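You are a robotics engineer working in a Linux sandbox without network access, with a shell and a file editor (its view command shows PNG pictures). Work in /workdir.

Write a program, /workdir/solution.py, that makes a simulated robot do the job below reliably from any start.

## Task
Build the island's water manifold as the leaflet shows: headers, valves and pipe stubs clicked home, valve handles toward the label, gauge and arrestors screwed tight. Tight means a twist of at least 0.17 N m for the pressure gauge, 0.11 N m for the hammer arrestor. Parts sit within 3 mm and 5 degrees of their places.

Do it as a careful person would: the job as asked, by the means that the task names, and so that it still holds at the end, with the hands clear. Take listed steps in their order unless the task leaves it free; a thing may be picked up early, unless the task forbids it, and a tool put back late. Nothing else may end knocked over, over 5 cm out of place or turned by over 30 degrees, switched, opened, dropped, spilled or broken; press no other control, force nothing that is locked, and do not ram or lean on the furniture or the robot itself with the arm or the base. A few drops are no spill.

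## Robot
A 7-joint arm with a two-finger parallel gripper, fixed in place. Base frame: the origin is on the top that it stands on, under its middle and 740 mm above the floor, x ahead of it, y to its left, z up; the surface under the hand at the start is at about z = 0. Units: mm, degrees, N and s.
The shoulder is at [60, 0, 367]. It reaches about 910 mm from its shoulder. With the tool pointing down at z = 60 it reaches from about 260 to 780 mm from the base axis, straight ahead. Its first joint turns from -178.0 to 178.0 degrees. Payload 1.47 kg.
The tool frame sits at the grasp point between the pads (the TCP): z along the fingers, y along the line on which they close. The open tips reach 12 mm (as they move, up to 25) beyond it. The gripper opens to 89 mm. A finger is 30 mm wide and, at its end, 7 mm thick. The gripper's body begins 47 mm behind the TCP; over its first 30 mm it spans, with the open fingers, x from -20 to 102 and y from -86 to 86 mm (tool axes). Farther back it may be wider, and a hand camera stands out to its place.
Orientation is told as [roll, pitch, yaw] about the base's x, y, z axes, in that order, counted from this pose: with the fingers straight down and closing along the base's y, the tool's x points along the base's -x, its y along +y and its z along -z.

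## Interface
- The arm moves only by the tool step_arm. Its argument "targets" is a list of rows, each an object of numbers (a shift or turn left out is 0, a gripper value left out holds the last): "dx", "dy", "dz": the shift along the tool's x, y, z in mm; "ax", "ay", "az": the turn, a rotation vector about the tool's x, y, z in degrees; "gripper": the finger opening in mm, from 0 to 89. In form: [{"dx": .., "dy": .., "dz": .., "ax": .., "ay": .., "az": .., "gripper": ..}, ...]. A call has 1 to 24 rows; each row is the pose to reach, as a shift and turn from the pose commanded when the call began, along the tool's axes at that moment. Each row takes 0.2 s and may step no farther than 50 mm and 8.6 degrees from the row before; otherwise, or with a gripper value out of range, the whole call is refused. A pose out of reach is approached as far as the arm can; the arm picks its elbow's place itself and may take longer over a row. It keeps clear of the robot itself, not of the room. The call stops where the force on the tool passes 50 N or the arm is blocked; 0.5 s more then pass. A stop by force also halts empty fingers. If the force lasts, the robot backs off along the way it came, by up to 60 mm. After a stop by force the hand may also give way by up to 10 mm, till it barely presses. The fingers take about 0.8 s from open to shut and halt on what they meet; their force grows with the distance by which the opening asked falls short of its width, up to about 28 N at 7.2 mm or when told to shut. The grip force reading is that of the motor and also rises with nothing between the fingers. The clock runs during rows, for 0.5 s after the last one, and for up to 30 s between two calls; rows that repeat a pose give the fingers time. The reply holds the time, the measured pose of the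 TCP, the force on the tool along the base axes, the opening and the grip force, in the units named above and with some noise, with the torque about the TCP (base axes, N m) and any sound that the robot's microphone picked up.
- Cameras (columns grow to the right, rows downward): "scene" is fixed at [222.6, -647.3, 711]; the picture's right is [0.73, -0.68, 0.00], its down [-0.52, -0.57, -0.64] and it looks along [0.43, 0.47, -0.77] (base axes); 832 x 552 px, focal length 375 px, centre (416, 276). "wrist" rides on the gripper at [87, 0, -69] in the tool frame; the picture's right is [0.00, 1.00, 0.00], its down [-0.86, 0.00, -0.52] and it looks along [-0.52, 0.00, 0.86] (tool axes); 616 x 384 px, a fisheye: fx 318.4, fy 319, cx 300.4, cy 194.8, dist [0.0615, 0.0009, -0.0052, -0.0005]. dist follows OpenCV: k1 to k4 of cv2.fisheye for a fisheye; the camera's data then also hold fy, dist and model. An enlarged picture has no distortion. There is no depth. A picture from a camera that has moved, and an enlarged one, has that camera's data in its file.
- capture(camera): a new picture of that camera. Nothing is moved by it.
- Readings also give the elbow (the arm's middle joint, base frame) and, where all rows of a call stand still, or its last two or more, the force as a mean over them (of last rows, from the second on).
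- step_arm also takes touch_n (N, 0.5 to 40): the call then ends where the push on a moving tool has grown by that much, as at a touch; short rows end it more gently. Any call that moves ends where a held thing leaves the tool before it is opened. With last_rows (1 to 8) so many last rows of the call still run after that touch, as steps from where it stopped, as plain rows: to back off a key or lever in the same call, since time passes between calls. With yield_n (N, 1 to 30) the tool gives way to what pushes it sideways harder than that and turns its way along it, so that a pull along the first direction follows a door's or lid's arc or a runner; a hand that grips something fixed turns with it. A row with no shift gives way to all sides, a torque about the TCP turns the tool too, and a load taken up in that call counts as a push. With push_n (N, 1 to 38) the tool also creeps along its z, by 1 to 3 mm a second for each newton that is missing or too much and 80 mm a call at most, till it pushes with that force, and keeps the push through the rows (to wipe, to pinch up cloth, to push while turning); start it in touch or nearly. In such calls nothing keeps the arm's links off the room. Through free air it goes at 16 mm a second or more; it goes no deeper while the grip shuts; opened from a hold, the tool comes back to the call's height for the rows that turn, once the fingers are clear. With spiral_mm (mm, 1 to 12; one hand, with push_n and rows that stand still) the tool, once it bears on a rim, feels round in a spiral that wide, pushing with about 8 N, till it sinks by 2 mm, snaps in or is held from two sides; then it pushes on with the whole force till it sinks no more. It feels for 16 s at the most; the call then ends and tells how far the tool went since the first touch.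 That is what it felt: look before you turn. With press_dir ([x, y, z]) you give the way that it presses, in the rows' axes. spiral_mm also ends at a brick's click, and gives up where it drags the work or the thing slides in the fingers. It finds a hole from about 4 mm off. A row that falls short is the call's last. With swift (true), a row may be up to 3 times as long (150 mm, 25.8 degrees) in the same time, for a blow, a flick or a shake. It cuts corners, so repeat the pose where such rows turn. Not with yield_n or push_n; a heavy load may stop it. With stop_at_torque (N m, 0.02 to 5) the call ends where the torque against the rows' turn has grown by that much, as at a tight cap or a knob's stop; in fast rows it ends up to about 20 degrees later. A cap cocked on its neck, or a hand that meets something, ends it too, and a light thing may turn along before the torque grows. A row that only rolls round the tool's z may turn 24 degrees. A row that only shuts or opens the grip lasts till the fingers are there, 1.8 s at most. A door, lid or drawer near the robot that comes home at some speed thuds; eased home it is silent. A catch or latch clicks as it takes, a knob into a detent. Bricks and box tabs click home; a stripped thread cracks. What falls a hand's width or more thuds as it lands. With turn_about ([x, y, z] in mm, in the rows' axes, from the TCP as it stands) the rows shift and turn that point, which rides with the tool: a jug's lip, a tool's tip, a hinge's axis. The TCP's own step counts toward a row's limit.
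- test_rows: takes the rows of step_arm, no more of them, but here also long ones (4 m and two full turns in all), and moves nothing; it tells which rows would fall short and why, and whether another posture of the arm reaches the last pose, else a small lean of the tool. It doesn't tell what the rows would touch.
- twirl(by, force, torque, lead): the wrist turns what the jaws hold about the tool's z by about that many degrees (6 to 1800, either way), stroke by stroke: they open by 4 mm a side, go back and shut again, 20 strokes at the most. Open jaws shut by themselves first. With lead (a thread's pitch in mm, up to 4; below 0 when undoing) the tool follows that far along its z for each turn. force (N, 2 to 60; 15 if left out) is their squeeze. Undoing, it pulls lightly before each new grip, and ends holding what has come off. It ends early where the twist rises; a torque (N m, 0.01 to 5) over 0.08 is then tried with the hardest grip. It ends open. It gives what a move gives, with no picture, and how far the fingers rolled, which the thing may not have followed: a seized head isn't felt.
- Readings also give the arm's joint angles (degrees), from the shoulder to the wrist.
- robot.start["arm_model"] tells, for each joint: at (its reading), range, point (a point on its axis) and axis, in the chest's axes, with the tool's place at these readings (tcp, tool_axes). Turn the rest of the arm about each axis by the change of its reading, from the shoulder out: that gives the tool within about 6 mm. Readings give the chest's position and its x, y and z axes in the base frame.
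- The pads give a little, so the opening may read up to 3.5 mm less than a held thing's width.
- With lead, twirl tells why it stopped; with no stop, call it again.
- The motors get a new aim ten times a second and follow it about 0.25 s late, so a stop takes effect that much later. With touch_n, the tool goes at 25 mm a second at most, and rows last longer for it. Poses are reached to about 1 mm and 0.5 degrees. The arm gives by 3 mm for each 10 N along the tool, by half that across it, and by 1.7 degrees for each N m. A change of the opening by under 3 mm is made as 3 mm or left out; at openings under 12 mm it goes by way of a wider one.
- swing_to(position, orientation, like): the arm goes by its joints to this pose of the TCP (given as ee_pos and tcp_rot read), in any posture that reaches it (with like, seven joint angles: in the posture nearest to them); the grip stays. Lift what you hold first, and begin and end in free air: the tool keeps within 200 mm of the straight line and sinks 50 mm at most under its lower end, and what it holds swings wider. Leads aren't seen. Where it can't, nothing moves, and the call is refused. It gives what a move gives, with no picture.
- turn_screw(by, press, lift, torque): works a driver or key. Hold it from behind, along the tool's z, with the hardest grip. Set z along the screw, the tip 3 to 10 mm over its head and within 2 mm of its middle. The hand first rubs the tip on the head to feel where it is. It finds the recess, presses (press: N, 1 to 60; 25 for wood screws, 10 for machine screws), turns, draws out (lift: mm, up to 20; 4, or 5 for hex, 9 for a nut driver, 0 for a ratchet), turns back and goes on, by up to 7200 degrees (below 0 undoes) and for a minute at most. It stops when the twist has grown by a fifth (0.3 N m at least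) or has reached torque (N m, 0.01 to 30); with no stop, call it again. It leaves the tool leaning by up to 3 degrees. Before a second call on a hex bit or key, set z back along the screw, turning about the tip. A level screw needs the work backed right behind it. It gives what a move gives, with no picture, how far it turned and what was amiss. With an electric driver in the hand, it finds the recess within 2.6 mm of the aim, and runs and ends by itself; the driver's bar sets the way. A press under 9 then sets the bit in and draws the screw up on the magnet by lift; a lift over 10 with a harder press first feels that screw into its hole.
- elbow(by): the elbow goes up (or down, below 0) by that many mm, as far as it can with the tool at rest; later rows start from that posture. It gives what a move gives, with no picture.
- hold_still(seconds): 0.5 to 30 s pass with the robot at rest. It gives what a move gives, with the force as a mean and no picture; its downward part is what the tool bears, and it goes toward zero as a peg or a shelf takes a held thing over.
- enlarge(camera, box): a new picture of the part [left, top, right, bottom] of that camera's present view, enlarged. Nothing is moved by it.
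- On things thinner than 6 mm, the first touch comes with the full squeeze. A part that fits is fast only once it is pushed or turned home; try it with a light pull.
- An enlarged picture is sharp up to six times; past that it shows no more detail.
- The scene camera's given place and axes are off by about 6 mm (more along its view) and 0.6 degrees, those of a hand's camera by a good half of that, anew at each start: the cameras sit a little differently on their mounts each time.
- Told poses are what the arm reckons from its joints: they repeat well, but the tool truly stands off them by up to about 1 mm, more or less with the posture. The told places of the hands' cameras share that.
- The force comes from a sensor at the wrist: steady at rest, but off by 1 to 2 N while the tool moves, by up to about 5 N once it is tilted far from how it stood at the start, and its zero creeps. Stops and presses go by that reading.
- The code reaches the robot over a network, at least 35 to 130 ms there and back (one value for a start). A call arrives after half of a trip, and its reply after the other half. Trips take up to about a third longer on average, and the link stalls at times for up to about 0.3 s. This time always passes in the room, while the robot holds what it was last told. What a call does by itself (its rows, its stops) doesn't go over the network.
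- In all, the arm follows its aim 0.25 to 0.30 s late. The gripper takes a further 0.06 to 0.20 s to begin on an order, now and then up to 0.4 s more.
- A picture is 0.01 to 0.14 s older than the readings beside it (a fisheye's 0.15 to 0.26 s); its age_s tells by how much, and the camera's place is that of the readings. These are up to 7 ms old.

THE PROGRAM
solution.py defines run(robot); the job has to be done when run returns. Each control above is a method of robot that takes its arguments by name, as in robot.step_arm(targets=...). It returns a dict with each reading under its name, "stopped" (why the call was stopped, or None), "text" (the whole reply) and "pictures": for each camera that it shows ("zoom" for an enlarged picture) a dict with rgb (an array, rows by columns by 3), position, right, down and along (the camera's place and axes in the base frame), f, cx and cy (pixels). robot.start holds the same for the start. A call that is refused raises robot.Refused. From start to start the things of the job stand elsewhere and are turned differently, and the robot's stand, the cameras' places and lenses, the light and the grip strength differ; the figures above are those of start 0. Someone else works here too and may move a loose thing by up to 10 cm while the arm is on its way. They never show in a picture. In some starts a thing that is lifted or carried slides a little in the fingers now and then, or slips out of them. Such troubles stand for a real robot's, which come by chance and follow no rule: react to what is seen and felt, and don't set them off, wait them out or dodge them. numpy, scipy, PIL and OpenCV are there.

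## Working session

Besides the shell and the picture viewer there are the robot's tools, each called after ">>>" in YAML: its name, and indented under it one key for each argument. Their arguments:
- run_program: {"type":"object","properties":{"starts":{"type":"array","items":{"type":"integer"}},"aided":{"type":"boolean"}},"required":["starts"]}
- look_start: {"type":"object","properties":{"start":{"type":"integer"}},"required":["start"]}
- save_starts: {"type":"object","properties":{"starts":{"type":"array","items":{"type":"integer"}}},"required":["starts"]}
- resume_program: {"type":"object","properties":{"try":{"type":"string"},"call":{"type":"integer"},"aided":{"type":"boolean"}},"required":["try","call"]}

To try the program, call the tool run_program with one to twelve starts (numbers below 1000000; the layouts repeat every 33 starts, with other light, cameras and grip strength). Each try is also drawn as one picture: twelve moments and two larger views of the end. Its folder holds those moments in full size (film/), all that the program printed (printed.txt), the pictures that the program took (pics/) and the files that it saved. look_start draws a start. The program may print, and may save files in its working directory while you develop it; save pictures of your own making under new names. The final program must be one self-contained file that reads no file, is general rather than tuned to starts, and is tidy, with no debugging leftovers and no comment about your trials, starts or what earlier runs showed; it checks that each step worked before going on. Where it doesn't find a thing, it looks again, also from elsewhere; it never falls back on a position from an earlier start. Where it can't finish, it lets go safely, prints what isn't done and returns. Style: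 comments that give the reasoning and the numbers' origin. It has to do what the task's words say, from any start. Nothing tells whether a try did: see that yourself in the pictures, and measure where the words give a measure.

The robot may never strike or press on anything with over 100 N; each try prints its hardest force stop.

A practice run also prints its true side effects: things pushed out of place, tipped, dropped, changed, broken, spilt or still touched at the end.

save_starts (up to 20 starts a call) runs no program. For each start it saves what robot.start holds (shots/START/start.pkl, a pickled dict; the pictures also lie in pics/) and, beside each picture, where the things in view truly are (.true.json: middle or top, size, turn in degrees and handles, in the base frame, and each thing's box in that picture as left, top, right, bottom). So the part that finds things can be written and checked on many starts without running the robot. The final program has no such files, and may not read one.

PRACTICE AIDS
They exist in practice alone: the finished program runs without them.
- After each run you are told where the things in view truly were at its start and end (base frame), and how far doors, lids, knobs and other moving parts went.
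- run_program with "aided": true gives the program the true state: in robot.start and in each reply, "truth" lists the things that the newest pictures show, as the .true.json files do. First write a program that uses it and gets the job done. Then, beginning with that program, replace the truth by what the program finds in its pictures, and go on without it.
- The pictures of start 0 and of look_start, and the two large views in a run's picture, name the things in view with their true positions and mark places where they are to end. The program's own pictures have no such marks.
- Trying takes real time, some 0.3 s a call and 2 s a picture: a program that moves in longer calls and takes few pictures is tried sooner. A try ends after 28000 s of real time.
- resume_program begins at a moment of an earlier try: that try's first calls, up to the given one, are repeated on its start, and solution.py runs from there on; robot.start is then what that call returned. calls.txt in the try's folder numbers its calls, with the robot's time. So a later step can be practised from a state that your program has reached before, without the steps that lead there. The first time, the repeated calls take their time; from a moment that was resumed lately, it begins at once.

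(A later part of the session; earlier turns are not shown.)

```bash
cd /workdir && cat src/70_bench.py
```

```text
# ---------------------------------------------------------------------------------------------
# Keeping track of the things on the bench, and moving them
# ---------------------------------------------------------------------------------------------

CONFIRMED = 0.5  # the share of its outline that has to show where a thing is thought to be
OVER_ALL = 300  # the leaflet, the tallest thing, is 265 mm high
# Six looks from 520 mm cover the bench; in the board's frame.
SURVEY = [(-400, -110), (-400, 230), (0, 230), (400, 230), (400, -110), (0, 0)]


class Bench:
    """What is known of the bench, and the handling of its parts."""

    def __init__(self, robot):
        self.arm = Arm(robot)
        self.things = []
        self.held, self.hold = None, None  # the part in the fingers, and its pose in the tool's frame
        self.traces = []  # the places at which things were lost from sight
        self.phantoms = []  # and those things
        self.scene_usable = True

    @property
    def board(self):
        return self.things[0].pose

    def others(self, thing):
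        return [other for other in self.things if other is not thing]

    def space(self, without=None):
        """The obstacles. Till the leaflet has been found, the arm stays above its height."""
        seen = any(thing.kind is LEAFLET for thing in self.things)
        return Space(self.others(without or self.held), 0 if seen else OVER_ALL)

    def missing(self, kind):
        return kind.count - sum(thing.kind is kind for thing in self.things)

    def travel(self, joints, opening=89):
        """Swings to a posture. Empty fingers go no wider than the opening for which there is room there."""
        arm = self.arm
        opening = max(20, min(opening, arm.width))
        if not self.held and abs(arm.width - opening) > 3:
            arm.grip(opening)
        load = carry(self.hold, self.held.kind.points[::4]) if self.held else np.zeros((0, 3))
        route = self.space().route(arm.joints, joints, arm.width, load)
        if route is None:
            raise NoWay("no clear way for the arm")
        arm.follow(route, self.held is not None)

    def go_and_look(self, point, distance, radius=None, **wishes):
        """A view of a point from above; of all round it, unless a radius is given."""
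        arm, space = self.arm, self.space()
        for further in (0, 70, 150):
            for joints in itertools.islice(space.lookouts(point, distance + further, arm.joints, **wishes), 2):
                with contextlib.suppress(NoWay):
                    self.travel(joints)
                    if arm.width < 85:
                        arm.grip(89)
                    if self.phantoms and not radius: return keep_look(self, arm.look())  #DBG
                    return arm.look(point, radius) if radius else arm.look()
        raise Setback("no place to look from")

    # ----- finding things -----

    def survey(self, height):
        """Finds the board, calibrates the camera on it, and finds all the rest, looking from this height."""
        arm, views, self.things = self.arm, [], []
        arm.shift(Z * max(0, OVER_ALL + 60 - arm.tool[2, 3]))
        arm.raise_elbow()
        # A glimpse of the board's corner can pass for the whole, the wrong way round, with a merit of 1.2.
        for bearing, least in ((0, 1.35), (-35, 1.35), (35, LIKELY)):
            views.append(self.go_and_look(heading(bearing) * 340, height, roll=bearing - 90))
            views = self.balanced(arm.wrist, views)
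            self.things = locate(views, BOARD, [], 1, least)
            if self.things:
                break
        else:
            raise Setback("the board is nowhere to be seen")
        # With the hand this high, the fixed camera has a free view of the board.
        afar = [arm.look_from_afar(carry(self.board, X * x), radius)
                for x, radius in ((0, 380), (-100, 150), (100, 150))]
        views = self.balanced(arm.wrist, views + list(self.views_of_bench(SURVEY[:-1], height)))
        self.adjust_wrist_camera(views)
        for view in views:
            view.strike_out(self.things)
        self.add_missing(views)
        if self.missing(LEAFLET):
            raise Setback("the leaflet, which the arm has to keep clear of, is nowhere to be seen")
        # Only close views from several sides tell the camera's place from its turn.
        along, close = azimuth(self.board[:3, 0]), []
        for side, roll in ((0, 90), (90, 0), (180, 270), (90, 180)):
            with contextlib.suppress(Setback):  # any of them can be done without
                close.append(self.go_and_look(self.board[:3, 3], 260, 200, bearing=along + side, roll=along + roll))
        self.adjust_wrist_camera(views + close)
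        self.review(views + close, self.things)
        self.adjust_scene_camera(self.balanced(arm.scene, afar))
        self.restock(KINDS)
        note("board", self.board[:3, 3], azimuth(self.board[:3, 0]), "grey", (arm.wrist.grey * 100).round(), (arm.scene.grey * 100).round())  #DBG
        pickle.dump([(KINDS.index(t.kind), t.pose) for t in self.things], open("things.pkl", "wb"))  #DBG

    def views_of_bench(self, places, height=520):
        places = [carry(self.board, (*place, -BOARD_TOP)) for place in places]
        if np.linalg.norm(places[-1] - self.arm.tool[:3, 3]) < np.linalg.norm(places[0] - self.arm.tool[:3, 3]):
            places.reverse()
        for place in places:
            with contextlib.suppress(Setback):  # the other looks overlap this one
                yield self.go_and_look(place, height, roll=azimuth(place - SHOULDER) - 90)

    @staticmethod
    def balanced(camera, views):
        """The same views with the colour cast that they show taken out."""
        camera.grey = bench_grey([view.picture["rgb"] for view in views[:1 if camera.name == "scene" else None]])
        out = [camera.view(view.picture, view.carrier, view.hiders) for view in views]  #DBG
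        for a, b in zip(out, views): a.state = b.state  #DBG
        return out  #DBG
        return [camera.view(view.picture, view.carrier, view.hiders) for view in views]

    def adjust_wrist_camera(self, views):
        """Its seat is off by some 3.5 mm and 0.35 degrees; the bench is level and near z = 0."""
        board = self.things[0]
        level = frame((*board.place[:2], BOARD_TOP), Z, board.pose[:3, 0])
        board.pose, self.arm.wrist.mount, met = calibrate(
            views, level, [thing.body for thing in self.others(board)], (3.5, 0.35), (10, 10, 0.3, 3))
        note("calibrated", met, self.arm.wrist.mount[:3, 3], rotation_vector(self.arm.wrist.mount) * 10, board.place)  #DBG
        board.built = True
        if met < CONFIRMED:
            raise Setback("the board does not show clearly")

    def adjust_scene_camera(self, views):
        """Its seat is off by some 6 mm and 0.6 degrees; the board's place is known by now."""
        others = [thing.body for thing in self.things[1:]]
        # From afar that is as much as a clip's width, and the board's edges pass for each other;
        # so its patches of colour are matched first.
        shifts = [views[0].pose[:3, :2] @ shift for shift in itertools.product(range(-40, 41, 4), repeat=2)]
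        shift = max(shifts, key=lambda shift: likeness(views, BOARD, shifted(self.board, -shift))[0])
        _, self.arm.scene.mount, met = calibrate(views, self.board, others, (8, 0.6), [0.01] * 4, shift)
        note("scene", met, self.arm.scene.mount[:3, 3], rotation_vector(self.arm.scene.mount) * 10)  #DBG
        record("scene", self.arm, views, BOARD, self.board, others, self.board, met)  #DBG
        self.scene_usable = met > 0.7  # a sound fit has 0.8 and more, one on the wrong edges under 0.6

    def add_missing(self, views, least=LIKELY):
        for kind in KINDS:
            if self.missing(kind):
                found = locate(views, kind, self.things, self.missing(kind), least, self.phantoms)
                note("found", kind, len(found), "of", self.missing(kind), *[t.place.round() for t in found])  #DBG
                self.things += found

    def level(self, thing):
        """The height of what lies under a loose thing: the board or the bench."""
        return BOARD_TOP if over_board(self.board, thing.place) else 0

    def confirm(self, views, thing):
        """Refines a loose thing's pose. False if it should show in the views but doesn't, None if hidden."""
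        others = neighbours(self.others(thing), thing.kind, thing.pose)
        shares = [in_view(view, thing, others) for view in views]
        ranked = sorted(zip(shares, views),
                        key=lambda entry: np.linalg.norm(entry[1].eye - thing.place) / (entry[0] + 0.01))
        useful = [view for share, view in ranked if share > 0.35][:3]
        if not useful:
            return None
        T, met = refit(useful, thing, others, self.level(thing))
        note("  confirm", thing.kind, thing.place, met, max(shares), off(thing.pose, T), to="fits.txt")  #DBG
        record("confirm", self.arm, useful, thing.kind, thing.pose, others, T, met)  #DBG
        # The gauge's dark case hardly shows on a dark bench. Where a thing is gone, 0.2 shows at most.
        if met >= (0.3 if thing.kind is GAUGE else CONFIRMED):
            thing.pose = T
            return True
        return False if max(shares) > 0.6 else None

    def forget(self, thing):
        note("lost sight of", thing.kind, thing.place)  #DBG
        self.things.remove(thing)
        self.phantoms.append(thing)
        self.traces.append(thing.place * (1, 1, 0))

    def review(self, views, things):
        """Brings these things up to date, and forgets those that are no longer where they were."""
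        for thing in [thing for thing in things if not thing.built]:
            if self.confirm(views, thing) is False and thing.kind is not LEAFLET:
                self.forget(thing)

    def restock(self, kinds):
        """Looks for things of these kinds that are missing: where they were lost, then all over."""
        def looks():
            while self.traces:
                place = self.traces.pop()
                yield self.go_and_look(place, 380)
                yield self.go_and_look(place, 300, bearing=azimuth(place - SHOULDER) + 100)
            yield from self.views_of_bench(SURVEY)

        views, more = [], looks()
        while any(self.missing(kind) for kind in kinds):
            view = next(more, None)
            if view is None:
                # What is left may lie in shadow: take a poorer match, to be checked from close by.
                self.add_missing(views, 0.9)
                break
            self.review([view], [thing for thing in self.things if np.linalg.norm(thing.place - view.eye) < 560])
            view.strike_out(self.things)
            views.append(view)
            self.add_missing(views[-2:], LIKELY if len(views) > 1 else SURE)  # one view leaves the depth open
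        self.traces.clear()

    def inspect(self, thing):
        """Looks over a part and its surroundings. Returns the view."""
        # How a fallen part slopes shows only in a second look: from the side, and after each trouble from another.
        side = azimuth(thing.place - SHOULDER) + 130 * (thing.mishaps + len(self.phantoms))
        views = [self.go_and_look(thing.place, 180 + thing.kind.radius, bearing=bearing)
                 for bearing in ([side, None] if thing.fallen else [None])]
        reach = 140 + thing.kind.radius  # of the hand, round the part's middle
        self.review(views, [other for other in self.things
                            if np.linalg.norm(other.place - thing.place) < reach + other.kind.radius])
        if self.traces:
            raise Setback("something is no longer where it was")
        return views[-1]

    # ----- taking and setting down -----

    def pick(self, thing, grasp, stance, overview):
        """Takes a part and lifts it clear."""
        arm, planned = self.arm, thing.pose
        # The camera looks through between the fingers.
        roomy = stance.opening < 50 and self.space(thing).hand_cost(stance.above, 50, 0 * Z) == 0
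        self.travel(stance.joints, 50 if roomy else stance.opening)
        view = arm.look(thing.place, thing.kind.radius + 25)
        if self.confirm([view], thing) is False:
            self.forget(thing)
            raise Setback(f"the {thing.kind} is no longer where it was")
        alone = thing.pose
        if np.linalg.norm(alone[:3, 3] - planned[:3, 3]) < 3:
            self.confirm([view, overview], thing)
        note("  pick", thing.kind, thing.place, "alone", off(planned, alone), "both", off(planned, thing.pose))  #DBG
        # The plan moves with the part over the bench, but keeps its height and its slant.
        lengthwise = 2 if abs(planned[2, 2]) < 0.9 else 0
        yaw = 0 if thing.kind.round and lengthwise == 0 else (
            azimuth(thing.pose[:3, lengthwise]) - azimuth(planned[:3, lengthwise]) + 180) % 360 - 180
        shift = (thing.place - planned[:3, 3]) * (1, 1, 0)
        # More than this the open fingers don't have to spare; a steep part's yaw matters less.
        if np.linalg.norm(shift) > 5 or abs(yaw) * np.linalg.norm(planned[:2, lengthwise]) > 6:
            raise Setback(f"the {thing.kind} has shifted")
        thing.pose = pose(shift) @ turn(Z, yaw, planned[:3, 3]) @ planned
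        T = thing.pose @ grasp.pose
        exit_shifts = self.space(thing).way_out(thing, T, grasp.width)
        if exit_shifts is None:
            raise Setback(f"the {thing.kind} is stuck under the robot's plate")
        arm.grip(stance.opening)
        arm.settle(shifted(T, stance.way * 32))
        arm.move(T, 2.5, touch_n=5)
        if arm.miss(T) > 3:
            raise Setback(f"the fingers met something on their way to the {thing.kind}")
        aim = carry(inverse(arm.tool), T[:3, 3])
        arm.grip(0)
        note("  gripped", arm.width, "of", grasp.width, "aim", aim, "F", arm.force, "tilt", angle_between(T[:3, 2], -Z), "open", stance.opening)  #DBG
        # The pads give, so the opening may read up to 3.5 mm under the part's width.
        if not grasp.width - 4 < arm.width < grasp.width + 2:
            if arm.empty:
                self.forget(thing)
            arm.grip(stance.opening)
            raise Setback(f"the fingers did not close on the {thing.kind}")
        # Closing has drawn the part into the middle between the fingers.
        self.held, self.hold = thing, pose(aim * (1, 0, 1)) @ inverse(grasp.pose)
        lean = inverse(thing.pose) @ alone
        if thing.kind.name == "header" and abs(rotation_vector(lean)[0]) > 5:  # its roll shows best from close by
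            self.hold = self.hold @ lean
        for shift in exit_shifts:
            arm.move(shifted(T, shift), 4, touch_n=15)
        arm.move(shifted(T, sum(exit_shifts[-1:]) + Z * 30), 5, touch_n=20)
        if arm.stopped and not arm.empty:
            arm.move(T, 3, touch_n=5)
            self.let_go(stance)
            raise Setback(f"the {thing.kind} does not come free")
        self.still_held()
        arm.move(shifted(T, sum(exit_shifts[-1:]) * (1 - Z) + stance.way * LIFT), 20)

    def still_held(self):
        if self.arm.empty:
            raise Setback("the part slipped out of the fingers")

    def sight(self, base, point):
        """How far a fixed thing lies off its supposed place near this point, as the hand now sees it.

        The arm's reckoning is off by up to 1 mm, and differently in each posture.
        """
        self.held.pose = self.arm.tool @ self.hold
        view = self.arm.look(point, np.clip(0.6 * base.kind.radius, 45, 200))
        others = neighbours(self.others(base), base.kind, base.pose)
        freedoms = [(X, None, 1.2), (Y, None, 1.2), (Z, None, 0.3)]
        fitted, met = fit([view], base.kind.solids, base.pose, freedoms, 4, others)
        note("  sight", base.kind, met, off(base.pose, fitted))  #DBG
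        record("sight", self.arm, [view], base.kind, base.pose, others, fitted, met)  #DBG
        return (fitted - base.pose)[:3, 3] * (met > CONFIRMED)

    def check_hold(self, drift, at_seat):
        """Measures how the part sits in the fingers, in which it may have slid or tipped.

        drift is how far the seat lies off its supposed place, by the arm's present reckoning.
        """
        self.still_held()
        arm, kind = self.arm, self.held.kind
        middle = carry(arm.tool, self.hold[:3, 3])
        views = [arm.look(middle, min(kind.radius + 12, 110))]
        _N[1] = _N[2]  #DBG
        if self.scene_usable and at_seat:  # it was calibrated on the board, and is 5 mm off elsewhere
            views.append(arm.look_from_afar(middle, kind.radius + 20))
            views[1].pose = shifted(views[1].pose, drift)
        _N[2] = (_N[1] or []) + (_N[2] or []); _N[3] = drift  #DBG
        T = arm.tool @ self.hold
        others = neighbours(self.others(self.held), kind, T)
        fitted = refit_held(views, kind, T, arm.width, others)
        record("hold", arm, views, kind, T, others, fitted, 0)  #DBG
        if fitted is None:
            raise Setback(f"the {kind} can't be made out in the fingers")
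        self.hold = inverse(arm.tool) @ fitted

    def bring(self, goals, height, base):
        """Carries the held part to this height over the best goal, which lies on the base, if any.

        Returns that goal, the stance, and the pose of the tool that takes the part there.
        """
        width, drift = self.arm.width, np.zeros(3)
        for looked in (False, True):
            self.still_held()
            put = self.space().put(Grasp(inverse(self.hold), round(width), 0), goals, self.arm.joints)
            if put is None:
                raise Setback(f"the {self.held.kind} can't be put there as it is held")
            _, goal, stance = put
            if self.arm.miss(stance.above) > 60 + LIFT * looked:
                self.travel(stance.joints)
                looked = False
            if not looked:
                self.arm.settle(shifted(stance.tool, Z * height))
                if base:
                    drift = self.sight(base, goal[:3, 3] - Z * (30 + 20 * (base.kind.name == "valve")))
                self.check_hold(drift, base is not None)
            # The goal stays unless the part has slid so far that another is better.
            goals = [(cost - 2 * (T is goal), T) for cost, T in goals]
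        return goal, stance, shifted(goal, drift) @ inverse(self.hold)

    def let_go(self, stance):
        """Opens the fingers and draws the hand back."""
        self.held.pose = self.arm.tool @ self.hold
        self.held = None
        self.arm.grip(stance.opening)
        self.arm.shift(stance.way * 20, 4, touch_n=12)
        self.arm.shift(stance.way * (LIFT - 20), 15, touch_n=12)

    def set_down(self, goals):
        """Sets the held part down on the bench, gently, at one of these goals."""
        thing = self.held
        # If it has slid in the grip, the fingers may reach the bench first; it then drops the last bit.
        goals = [(cost + drop / 2, shifted(T, Z * drop)) for cost, T in goals for drop in (0, 3, 9)]
        _, stance, T = self.bring(goals, 35, None)
        self.arm.settle(shifted(T, Z * 20))
        self.arm.move(shifted(T, -Z * 1.5), 2, touch_n=4)
        note("  set down", thing.kind, T[:3, 3], "short by", self.arm.tool[2, 3] - T[2, 3], self.arm.force)  #DBG
        self.let_go(stance)
        thing.pose = at_rest(thing.kind, thing.pose, 0)

    def give_up_held(self):
        """The held part has left the fingers; it is to be looked for from here."""
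        self.held.pose = self.arm.tool @ self.hold
        self.forget(self.held)
        self.held = None

    def recover(self):
        """After a setback: frees the hand of what it holds, and gets it clear."""
        arm = self.arm
        if self.held and arm.empty:
            self.give_up_held()
        if self.held:
            try:
                # A part that sticks in its seat comes out, or slides from the fingers, within 45 N.
                clear = shifted(arm.aim, Z * 40)
                for _ in range(3):
                    if arm.miss(clear) > 3:
                        arm.move(clear, 5, touch_n=15)
                space = self.space()
                self.set_down([(0, T) for spot in space.free_spots(arm.tool[:3, 3])
                               for T in space.perches(self.held.kind, spot)])
            except (Setback, arm.robot.Refused):
                note("  recover:", traceback.format_exc().splitlines()[-1])  #DBG
                # With no better place in reach, it is lowered till it touches what is under it.
                if not arm.empty:
                    arm.shift(-Z * arm.tool[2, 3], 3, touch_n=4)
                    arm.grip(arm.width + 10)
                self.give_up_held()
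        if arm.tool[2, 3] < 200:
            arm.shift(unit(Z - arm.tool[:3, 1] * arm.tool[2, 1]) * min(LIFT, 200 - arm.tool[2, 3]), 6, touch_n=15)
```

```bash
cd /workdir && cat src/80_job.py
```

```text
# ---------------------------------------------------------------------------------------------
# The job
# ---------------------------------------------------------------------------------------------

# How far each part goes into its seat, how much of that way is free of force, and the height over
# its seat below which it is surely off the rim (measured; a held part's height is known to 3 mm).
FITS = {"header": (21, 8, 16.8), "gauge": (8, 8, 4.7), "arrestor": (8, 8, 4.7), "valve": (20, 6, 13),
        "stub": (20, 16, 9)}
# The twist that counts as tight, and the one aimed at: just short of the thread's end (N m).
TWISTS = {"gauge": (0.17, 0.29), "arrestor": (0.11, 0.19)}
THREAD = 4  # a screwed part sinks by this much
PATIENCE = 12  # setbacks at one seat; a part that slips or is moved costs up to three
# Push fits take up to about 35 N; a part slides in the grip from some 24 N on; the robot stops at 50 N.
GRIP_PUSH, FIRM_PUSH = 24, 41
# A chamfer takes a part in from about 1.4 mm off, so tries 2.4 mm apart leave no gaps. They go
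# mainly across the pads: on the line along which the fingers close, a held part's place is known.
PECKS = [(0, 0), (2.4, 0), (-2.4, 0), (4.8, 0), (-4.8, 0), (1.2, 2.1), (-1.2, -2.1), (-1.2, 2.1), (1.2, -2.1),
         (7.2, 0), (-7.2, 0)]


class Seat:
    """A place for a part, at an offset in the frame of the thing or the seat that carries it."""

    def __init__(self, kind, base, offset):
        self.kind, self.base, self.offset = kind, base, offset
        self.part, self.tried, self.done, self.setbacks = None, False, False, 0
        self.trouble = "the work has not come that far"

    @property
    def bearer(self):
        return self.base.part if isinstance(self.base, Seat) else self.base

    @property
    def pose(self):
        return self.bearer.pose @ self.offset

    @property
    def goals(self):
        """(cost, pose) pairs. A valve swivels when home, so its handle can be turned afterwards."""
        if self.kind.name == "header":
            return [(0, self.pose)]
        return [((2 + abs(spin) / 120) * (spin != 0 and self.kind.name == "valve"), self.pose @ turn(Z, spin))
                for spin in range(-160, 181, 20)]


def leaflet_steps(board):
    """The leaflet's steps 2 to 5, each as queues of seats; the queues of a step may take turns.

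    The gauge comes before the arrestor next to it, which would be in the way of the turning
    fingers, and each row is filled away from its arrestor, so that the hand has the open side.
    The near row's stubs come first: its valves can only be reached across the far row.
    """
    headers = {colour: Seat(HEADERS[colour], board, pose((HEADER_MIDDLE[colour], y, CLIP_FLOOR + TUBE_HEIGHT)))
               for colour, y in ROW.items()}

    def on(colour, kind, x, height):
        return Seat(kind, headers[colour], pose((x - HEADER_MIDDLE[colour], 0, height)) @ turn(Z, -90))

    def in_port(colour, kind, x):
        return on(colour, kind, x, PORT_TOP - FITS[kind.name][0] - kind.corners[:, 2].min())

    valves = {colour: [on(colour, VALVES[colour], x, SPIGOT_TOP + 10) for x in SPIGOTS[colour]] for colour in ROW}
    return [[[seat] for seat in headers.values()],
            [[in_port("blue", GAUGE, PORTS["blue"][0]), in_port("blue", ARRESTOR, PORTS["blue"][1])],
             [in_port("red", ARRESTOR, PORTS["red"][0])]],
            list(valves.values()),
            [[Seat(STUBS[colour], valve, pose(Z * 50)) for colour in ROW for valve in valves[colour]]]]


class Job(Bench):
    """The building of the manifold."""

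    # ----- getting a part to its seat -----

    def loose(self, kind):
        return [thing for thing in self.things if thing.kind is kind and not thing.built]

    def easiest(self, seats):
        """The (seat, part) that can be joined most easily; one that needs a layover if none can at once."""
        pairs = [(seat, thing) for seat in seats for thing in self.loose(seat.kind)]
        if not pairs:
            raise Setback(f"no {seats[0].kind} can be found")
        # One that has fallen onto something goes first: it may pin another down, and on the board
        # each part that is built in takes room from the hand.
        pairs = [(seat, thing) for seat, thing in pairs if thing.raised and thing.mishaps < 6] or pairs
        best = (np.inf, min(pairs, key=lambda pair: pair[1].mishaps))
        for seat, thing in pairs:
            plan = self.space(thing).transfer(thing, seat.goals)
            cost = plan[0] + 2 * thing.mishaps if plan else np.inf
            best = min(best, (cost, (seat, thing)), key=lambda entry: entry[0])
            if cost < 1.5:
                break
        return best[1]

    def fetch(self, seat, thing):
        """Takes the part, and is True if it can go to its seat. Else it eases the next try."""
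        view = self.inspect(thing)
        space = self.space(thing)
        direct = space.transfer(thing, seat.goals)
        note("plan", thing.kind, thing.place, direct and direct[0], "t", _N[0])  #DBG
        # A plan that costs this much is cramped in more than one way; a layover may open a roomier one.
        if not direct or direct[0] > 5.5:
            plan, places = space.layover(thing, seat.goals) or (None, None)
            note("  layover", plan and (round(plan[0], 1), plan[3][:3, 3]))  #DBG
            if plan and (not direct or plan[0] + 3 < direct[0]):
                thing.mishaps += plan[0] > DEAD_END
                self.pick(thing, plan[1], plan[2], view)
                self.set_down(places)
                return False
        if direct:
            self.pick(thing, direct[1], direct[2], view)
            return True
        self.make_room(thing)
        return False

    def make_room(self, thing):
        """Moves away a loose part that keeps the hand from this one, or rolls this one into the open."""
        fixed = [other for other in self.others(thing) if other.built or other.kind.name not in FITS]
        space, options = Space(fixed), []
        for grasp in grasps(thing):
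            stance = space.stance(thing.pose @ grasp.pose, grasp.width)
            if stance and leaves_room(thing, stance):
                hand = carry(stance.tool, np.vstack(hand_points(stance.opening)))
                blockers = [other for other in self.others(thing) if other not in fixed
                            and min(other.gap(hand + stance.way * out).min() for out in (0, 30, 60)) < 6]
                cost = len(blockers) + (grasp.cost + stance.cost) / 4
                options += [(cost + blocker.mishaps, blocker) for blocker in blockers]
        plan = (thing.mishaps or not options) and self.space(thing).rolling(thing)
        if plan:
            self.roll_out(thing, *plan)
        elif options:
            self.move_aside(min(options, key=lambda entry: entry[0])[1])
        else:
            if thing.kind is GAUGE:  # in a nook, a shadow may have passed for it
                self.forget(thing)
            raise Setback(f"the hand can't get at the {thing.kind}")

    def roll_out(self, thing, stance, stroke, shift):
        """Rolls a part under the fingertips. The next look tells how far it has come."""
        arm = self.arm
        self.travel(stance.joints, 0)
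        arm.grip(0)
        arm.settle(shifted(stance.tool, Z * 10))
        arm.rest()
        unloaded = arm.force
        arm.move(shifted(stance.tool, -Z * 3), 1.2, touch_n=3)
        arm.bear_down(unloaded, 7, stance.tool[2, 3] - 5)  # enough for the pads not to skid
        note("  roll", thing.kind, thing.place, stroke, off(stance.tool, arm.tool), arm.force - unloaded)  #DBG
        arm.shift(stroke, 2, touch_n=10)
        note("  rolled", off(stance.tool, arm.tool), arm.force - unloaded)  #DBG
        arm.shift(Z * 5, 0.7)  # slowly, so that it is not set rolling
        arm.shift(Z * LIFT, 15, touch_n=12)
        thing.pose = shifted(thing.pose, shift)

    def move_aside(self, thing):
        view = self.inspect(thing)
        plan, places = self.space(thing).layover(thing, []) or (None, None)
        if not plan:
            thing.mishaps += 1
            raise Setback(f"the {thing.kind} is in the way and can't be moved")
        self.pick(thing, plan[1], plan[2], view)
        self.set_down(places)

    def feel_in(self, kind, T, unloaded):
        """Lowers the held part toward the tool pose T; on a rim, tries round about. True once it is in.

        It lifts between tries: dragged over a valve's rim, a stub would turn that valve.
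        """
        arm = self.arm
        depth, free, entered = FITS[kind.name]
        across = unit(np.cross(T[:3, 1], Z))
        for aside in np.array(PECKS) @ (across, np.cross(Z, across)):
            arm.settle(shifted(T, aside + Z * (depth + 3)))
            arm.move(shifted(T, aside + Z * (depth - free)), 1.2, touch_n=5)
            first = arm.tool  #DBG
            arm.bear_down(unloaded, 13, T[2, 3] + min(depth - free + 1.5, entered - 0.3))
            note("  insert", kind, "of", depth, aside[:2], "F", arm.force - unloaded, (first - T)[:3, 3], off(T, arm.tool), "tilt", angle_between(T[:3, 2], -Z))  #DBG
            self.still_held()
            height = arm.tool[2, 3] - T[2, 3]
            if height < entered:
                return True
            if kind.name in TWISTS:
                entered = max(entered, height - 3.5)  # a thread's way in is short; the rim as felt is the better guide
            arm.ease_off(unloaded)
            arm.shift(Z * 4, 4)
        return False

    def insert(self, seat):
        """Puts the held part into its seat, pushes it in as far as the grip allows, and lets go."""
        arm, thing = self.arm, self.held
        depth, seat.tried = FITS[thing.kind.name][0], True
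        for _ in range(2):
            # From this high, the camera sees the part's end clear of the seat.
            goal, stance, T = self.bring(seat.goals, depth + 35, seat.bearer)
            arm.settle(shifted(T, Z * (depth + 8)))
            arm.rest()
            unloaded, snaps = arm.force, arm.snaps
            if self.feel_in(thing.kind, T, unloaded):
                break
        else:
            raise Setback(f"the {thing.kind} does not find its way in")
        met = arm.bear_down(unloaded, 8 if thing.kind.name in TWISTS else GRIP_PUSH, T[2, 3] - 8)
        note("  pushed", off(T, arm.tool), arm.force - unloaded, arm.snaps - snaps)  #DBG
        if arm.snaps == snaps and arm.force[2] - unloaded[2] < 2.5:
            raise Setback(f"the {thing.kind} has gone past its seat")
        arm.ease_off(unloaded)
        # The height can deceive, where the part has slid in the fingers; on a rim it would topple.
        if arm.snaps == snaps and thing.kind.name != "header" and not arm.caught():
            raise Setback(f"the {thing.kind} stands on the rim of its seat")
        # A valve's gripping end resists for the last 11 to 15 mm; its other end slides on freely.
        if thing.kind.name == "valve" and arm.snaps == snaps and met < T[2, 3] + 7:
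            arm.shift(Z * depth, 3, touch_n=15)
            if not arm.stopped:
                self.hold = self.hold @ END_OVER_END
                raise Setback(f"the {thing.kind} is upside down")
        self.let_go(stance)
        # It is in its seat, at whatever turn about its axis it was brought.
        thing.pose, thing.built, thing.clicked = goal, True, arm.snaps > snaps
        seat.part = thing

    # ----- making it fast -----

    def press(self, thing):
        """Presses a part home with the fingertips, which can't slip as a grip does. True at a click."""
        arm, kind = self.arm, thing.kind
        # A header is pressed on the spigot that stands between its two clips. A valve snaps only
        # when it stands straight, so the fingers are spread to bear on its rim on all sides.
        along = SPIGOTS[kind.colour][0] - HEADER_MIDDLE[kind.colour] if kind.name == "header" else 0
        opening, slope = (13, 2) if kind.name == "valve" else (0, 6)
        stance = self.space(thing).pressing(carry(thing.pose, (along, 0, kind.corners[:, 2].max())), opening,
                                            [(tilt, tilt / slope) for tilt in (0, 8, 16, 24)], thing.mishaps)
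        if not stance:
            raise Setback(f"no room to press the {kind} home")
        self.travel(stance.joints, opening)
        arm.grip(opening)
        arm.settle(shifted(stance.tool, Z * (FITS[kind.name][0] + 6)))
        arm.rest()
        unloaded, snaps, lowest = arm.force, arm.snaps, stance.tool[2, 3] - 3
        arm.move(shifted(stance.tool, -Z * 4), 1.5, touch_n=4)
        proud = arm.tool[2, 3] - stance.tool[2, 3]
        note("  touch", off(stance.tool, arm.tool), arm.force - unloaded, "tilt", angle_between(stance.tool[:3, 2], -Z), "w", arm.width)  #DBG
        if arm.snaps == snaps:
            arm.bear_down(unloaded, FIRM_PUSH, lowest)
        # One that stands proud and hasn't clicked is cocked on its seat.
        for radius in (1.5, 3):
            if arm.snaps == snaps and proud > 2 and arm.tool[2, 3] > lowest and not arm.stopped:
                arm.rock(radius)
                note("  rocked", radius, off(stance.tool, arm.tool), arm.force - unloaded)  #DBG
        note("  pressed", off(stance.tool, arm.tool), arm.force - unloaded, arm.snaps - snaps)  #DBG
        arm.ease_off(unloaded)
        arm.move(stance.above, 10)
        return arm.snaps > snaps

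    def tighten(self, thing):
        """Screws a part in by strokes till the wrist feels the twist that is aimed at."""
        arm = self.arm
        needed, aim = TWISTS[thing.kind.name]
        width, holds = HOLDS[thing.kind.name]
        plan = self.space(thing).stroke(frame(thing.place, Z, X) @ slanted(0, holds[0][1], 0, width, 1), width)
        if not plan:
            raise Setback(f"no room to turn the {thing.kind}")
        T, joints, span = plan
        self.travel(joints, width + 10)
        arm.grip(width + 10)
        arm.settle(shifted(T, Z * 24))
        arm.settle(T)
        note("  turning", thing.kind, span, arm.joints.round())  #DBG
        total, held_back, careful = 0, 0, 0
        # The thread takes three turns; twice that many mean that it has not caught.
        while total < 2200:
            arm.rest()
            unloaded, zero = arm.force, arm.torque[2]
            arm.grip(0)
            if abs(arm.width - width) > 4:
                arm.grip(width + 10)
                raise Setback(f"the {thing.kind} is not between the fingers")
            start, turned, twist = arm.tool, 0, 0
            while turned < span - 4 and twist < aim:
                before = turned
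                if careful:
                    arm.roll(3, 3.1)
                else:
                    arm.roll(span - turned, 12, 1.2 * (turned == 0), stop_at_torque=0.9 * needed + 0.02)
                turned = (rotation_vector(inverse(start) @ arm.tool)[2] + 30) % 360 - 30
                twist = arm.torque[2] - zero
                # A stop by torque comes late and backs off, so the end is felt for in small steps.
                careful = 8 if arm.stopped or twist > 0.6 * needed else max(0, careful - 1)
                held_back += twist > 1.3 * needed
                note("  stroke", round(total + turned), twist, "F", arm.force - unloaded, "z", arm.tool[2, 3] - T[2, 3])  #DBG
                if "blocked" in str(arm.stopped) or held_back > 12 or turned < before - 30:
                    break
            total += max(turned, 20)
            if twist >= aim or held_back > 12:
                arm.roll(-1.7 * twist, 3)  # the arm is wound up by 1.7 degrees per N m
                arm.grip(width + 10)
                arm.shift(Z * 45, 8, touch_n=12)
                thing.pose = shifted(thing.pose, -Z * THREAD)
                return
            # A tool that turns off the part's axis is pushed aside, by 6.7 N for each mm.
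            swing = (turn(-Z, turned) - np.eye(4))[:2, :2]
            if turned > 50:
                offset = np.linalg.solve(swing, (arm.force - unloaded)[:2] / 6.7)
                T = shifted(T, np.r_[np.clip(-0.6 * offset, -1, 1), 0])
            arm.grip(width + 10)
            arm.roll(-turned, 23)
            arm.move(T)
        arm.shift(Z * 45, 8, touch_n=12)
        raise Setback(f"the {thing.kind} turns without getting tight")

    def measure(self, thing):
        """Looks at a built-in part from close by. Returns its pose as seen, or None if it isn't there."""
        kind, T = thing.kind, thing.pose
        others = neighbours(self.others(thing), kind, T)
        views = []
        for look in range(3):
            # Each look is from elsewhere, and after a mishap all of them are.
            bearing = azimuth(T[:3, 0]) + (90 if kind.name == "header" else 20) + 120 * look + 50 * thing.mishaps
            distance = 150 + kind.radius / 2 + 35 * ((look + thing.mishaps) % 3)
            views.append(self.go_and_look(thing.place, distance, kind.radius + 15, bearing=bearing))
            fitted, met = refit_built(views, kind, T, others)
            note("  measure", kind, len(views), met, off(T, fitted))  #DBG
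            record("measure", self.arm, views, kind, T, others, fitted, met)  #DBG
            # One view leaves the depth open; it will do where it shows all as expected.
            expected = np.linalg.norm((fitted - T)[:3, 3]) < 3.5 and kind.name != "header"
            if met > CONFIRMED and (expected or len(views) > 1):
                return fitted
        if not thing.clicked and kind.name != "header":
            fitted, met = refit_cocked(views, kind, T, others)
            note("  cocked", kind, met, off(T, fitted))  #DBG
        return fitted if met > CONFIRMED else None

    def swivel(self, thing, wanted, closing=None):
        """Grips a part in its seat, and turns it by this angle, or by as much of it as there is room for."""
        arm, space, width = self.arm, self.space(thing), HOLDS[thing.kind.name][0]
        for angle in np.clip(wanted, [-100, -50, -20], [100, 50, 20]):
            stance = space.swivel(thing, angle, closing)
            if stance:
                break
        else:
            raise Setback(f"no room to grip the {thing.kind} in its seat")
        self.travel(stance.joints, stance.opening)
        arm.grip(stance.opening)
        arm.settle(shifted(stance.tool, stance.way * 30))
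        arm.settle(stance.tool)
        arm.grip(0)
        note("  swivel", angle, "tilt", angle_between(stance.tool[:3, 2], -Z), "w", arm.width, arm.force)  #DBG
        start = arm.tool
        if abs(arm.width - width) < 4:
            spins = np.linspace(0, angle, int(abs(angle) / 6) + 2)[1:]
            arm.step([inverse(arm.aim) @ turn(Z, spin, thing.place) @ arm.aim for spin in spins])
        thing.pose = thing.pose @ turn(Z, rotation_vector(arm.tool @ inverse(start))[2])
        arm.grip(stance.opening)
        arm.shift(stance.way * LIFT, 8, touch_n=12)

    def aim_handle(self, seat, seen):
        """Turns a valve, which has just been seen, till its handle points to the label."""
        thing = seat.part
        for _ in range(7):
            if seen is None:
                thing.mishaps += 1
                raise Setback(f"the handle of the {thing.kind} can't be made out")
            spin = (azimuth(seen[:3, 0]) - azimuth(seat.pose[:3, 0]) + 180) % 360 - 180
            thing.pose = seat.pose @ turn(Z, spin)
            note("  spin", spin)  #DBG
            # Half of the 5 degrees that are allowed is left for the error of the pictures.
            if abs(spin) < 2.5:
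                return
            self.swivel(thing, -spin)
            seen = self.measure(thing)
        raise Setback(f"the handle of the {thing.kind} does not come round to the label")

    def set_upright(self, seat, seen):
        """Straightens a stub, which has just been seen, by closing the fingers on it where it should be."""
        # Its middle, which has to be within 3 mm, is off by half as much as its top.
        for tolerance in (2.5, 3, 4.5):
            if seen is None:
                break
            lean = (seen[:3, 3] + 40 * seen[:3, 2] * np.sign(seen[2, 2]) - seat.pose[:3, 3]) * (1, 1, 0)
            note("  lean", lean)  #DBG
            if np.linalg.norm(lean) < tolerance:
                return
            self.swivel(seat.part, 0, unit(lean))
            seen = self.measure(seat.part)
        raise Setback(f"the {seat.kind} does not stand upright")

    def make_fast(self, seat):
        """Checks that the part is in its seat, and clicks it home or screws it tight."""
        thing, name = seat.part, seat.kind.name
        if name not in TWISTS and not thing.clicked:
            thing.clicked, thing.presses = self.press(thing), thing.presses + 1
        seen = self.measure(thing)
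        shift = None if seen is None else (seen - thing.pose)[:3, 3]
        # 4.5 mm are the 3 that are allowed, and the error of the pictures.
        if seen is None or np.linalg.norm(shift[:2]) > 4.5 or (abs(shift[2]) > 6 and name in TWISTS):
            if thing.clicked:
                raise Setback(f"the {thing.kind} has clicked, but does not show in its seat")
            seat.part, thing.built = None, False
            if seen is None:
                self.forget(thing)
            else:
                thing.pose = seen
            raise Setback(f"the {thing.kind} has not stayed in its seat")
        if name in TWISTS:
            self.tighten(thing)
        elif not thing.clicked:
            if thing.presses % 2 == 0:
                # It has to come out again; a valve or a stub to be tried with its other end.
                seat.part, thing.built = None, False
                thing.pose = seen @ END_OVER_END if thing.kind.two_ended else seen
            raise Setback(f"the {thing.kind} does not click home")
        elif name == "header":
            # The clips fix all but its place along them.
            thing.pose = seat.pose @ pose(X * carry(inverse(seat.pose), seen[:3, 3])[0])
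        elif name == "valve":
            self.aim_handle(seat, seen)
        else:
            self.set_upright(seat, seen)
            self.aim_handle(seat.base, self.measure(seat.bearer))  # the stub may have turned its valve
        seat.done = True

    # ----- the whole -----

    def reclaim(self, seat):
        """Looks whether a part that has got lost is in its seat after all, or lies on it."""
        thing = Thing(seat.kind, seat.pose, fallen=True)
        thing.mishaps = int(seat.setbacks)
        self.things.append(thing)  # the hand keeps clear of it meanwhile
        try:
            seen = self.measure(thing)
        finally:
            self.things.remove(thing)
        if seen is not None:
            self.things.append(thing)
            thing.pose, thing.built = seen, np.linalg.norm((seen - seat.pose)[:2, 3]) < 3
            if thing.built:
                turned = seen if thing.kind.two_ended else seat.pose
                seat.part, thing.pose = thing, pose(seat.pose[:3, 3], turned[:3, :3])

    def advance(self, seats):
        """Does the next thing toward filling one of these seats."""
        seat, thing = seats[0], None
        try:
            for seat in seats:
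                if seat.tried and not seat.part and self.missing(seat.kind):
                    self.reclaim(seat)
            seat = next((seat for seat in seats if seat.part), seats[0])
            if not seat.part:
                self.restock(KINDS if self.traces else [seat.kind for seat in seats if not self.loose(seat.kind)])
                seat, thing = self.easiest(seats)
                # A part that lies loose in or across the seat has to go first.
                room = Thing(seat.kind, seat.pose)
                thing = next((other for other in self.things if not other.built and other.kind.name in FITS
                              and room.gap(other.points).min() < 10), thing)
                if not (self.fetch(seat, thing) if thing.kind is seat.kind else self.move_aside(thing)):
                    seat.setbacks, seat.trouble = seat.setbacks + 0.5, "no way to its seat was found"
                    return
                self.insert(seat)
            self.make_fast(seat)
            note("DONE", seat.kind, "t", _N[0], "cpu", time.process_time())  #DBG
        except (Setback, self.arm.robot.Refused) as setback:
            note("SETBACK", seat.kind, setback, "t", _N[0])  #DBG
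            seat.setbacks += 1
            seat.trouble = setback
            if thing or seat.part:
                (thing or seat.part).mishaps += 1
            self.recover()

    def build(self, steps):
        """Works through the steps in their order. A seat is given up after so many setbacks."""
        for queues in steps:
            while True:
                waiting = [[seat for seat in queue if not seat.done and seat.setbacks < PATIENCE
                            and (not isinstance(seat.base, Seat) or seat.base.done)] for queue in queues]
                seats = [queue[0] for queue in waiting if queue]
                if not seats:
                    break
                pickle.dump(self.snapshot(steps), open(f"state_{_N[0]:.1f}.pkl", "wb"))  #DBG
                self.advance(seats)

    def stand_back(self):
        """Takes the open hand well away from the work."""
        self.recover()
        with contextlib.suppress(Setback, self.arm.robot.Refused):  # it is clear of everything already
            self.go_and_look(self.board[:3, 3], 450)

    def snapshot(self, steps):  #DBG
        seats = [s for qs in steps for q in qs for s in q]  #DBG
        return dict(cams={c.name: (c.mount, c.grey) for c in (self.arm.wrist, self.arm.scene)}, traces=self.traces, things=[(KINDS.index(t.kind), t.pose, t.built, t.clicked) for t in self.things],  #DBG
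                    seats=[(s.part and self.things.index(s.part), s.done) for s in seats])  #DBG


@guarded  #DBG
def run(robot):
    job = Job(robot)
    for height in (520, 570, 470):
        try:
            job.survey(height)
            break
        except (Setback, robot.Refused) as setback:
            note("SETBACK survey", setback)  #DBG
            trouble = setback
    else:
        print(f"Nothing is done: {trouble}.")
        return
    steps = leaflet_steps(job.things[0])
    seats = [seat for queues in steps for queue in queues for seat in queue]
    try:
        job.build(steps)
        # The hand has worked close by the stubs and their valves' handles, so each is looked at once more.
        for seat in seats:
            seat.done &= seat.kind.name != "stub"
        job.build(steps)
    except Exception as error:  # whatever it is, the hand still has to let go and get clear
        note(traceback.format_exc())  #DBG
        print(f"The work is broken off: {error!r}.")
    job.stand_back()
    for seat in seats:
        if not seat.done:
            print(f"Not done: one {seat.kind} ({seat.trouble}).")
    if all(seat.done for seat in seats):
        print("The manifold is built.")
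```

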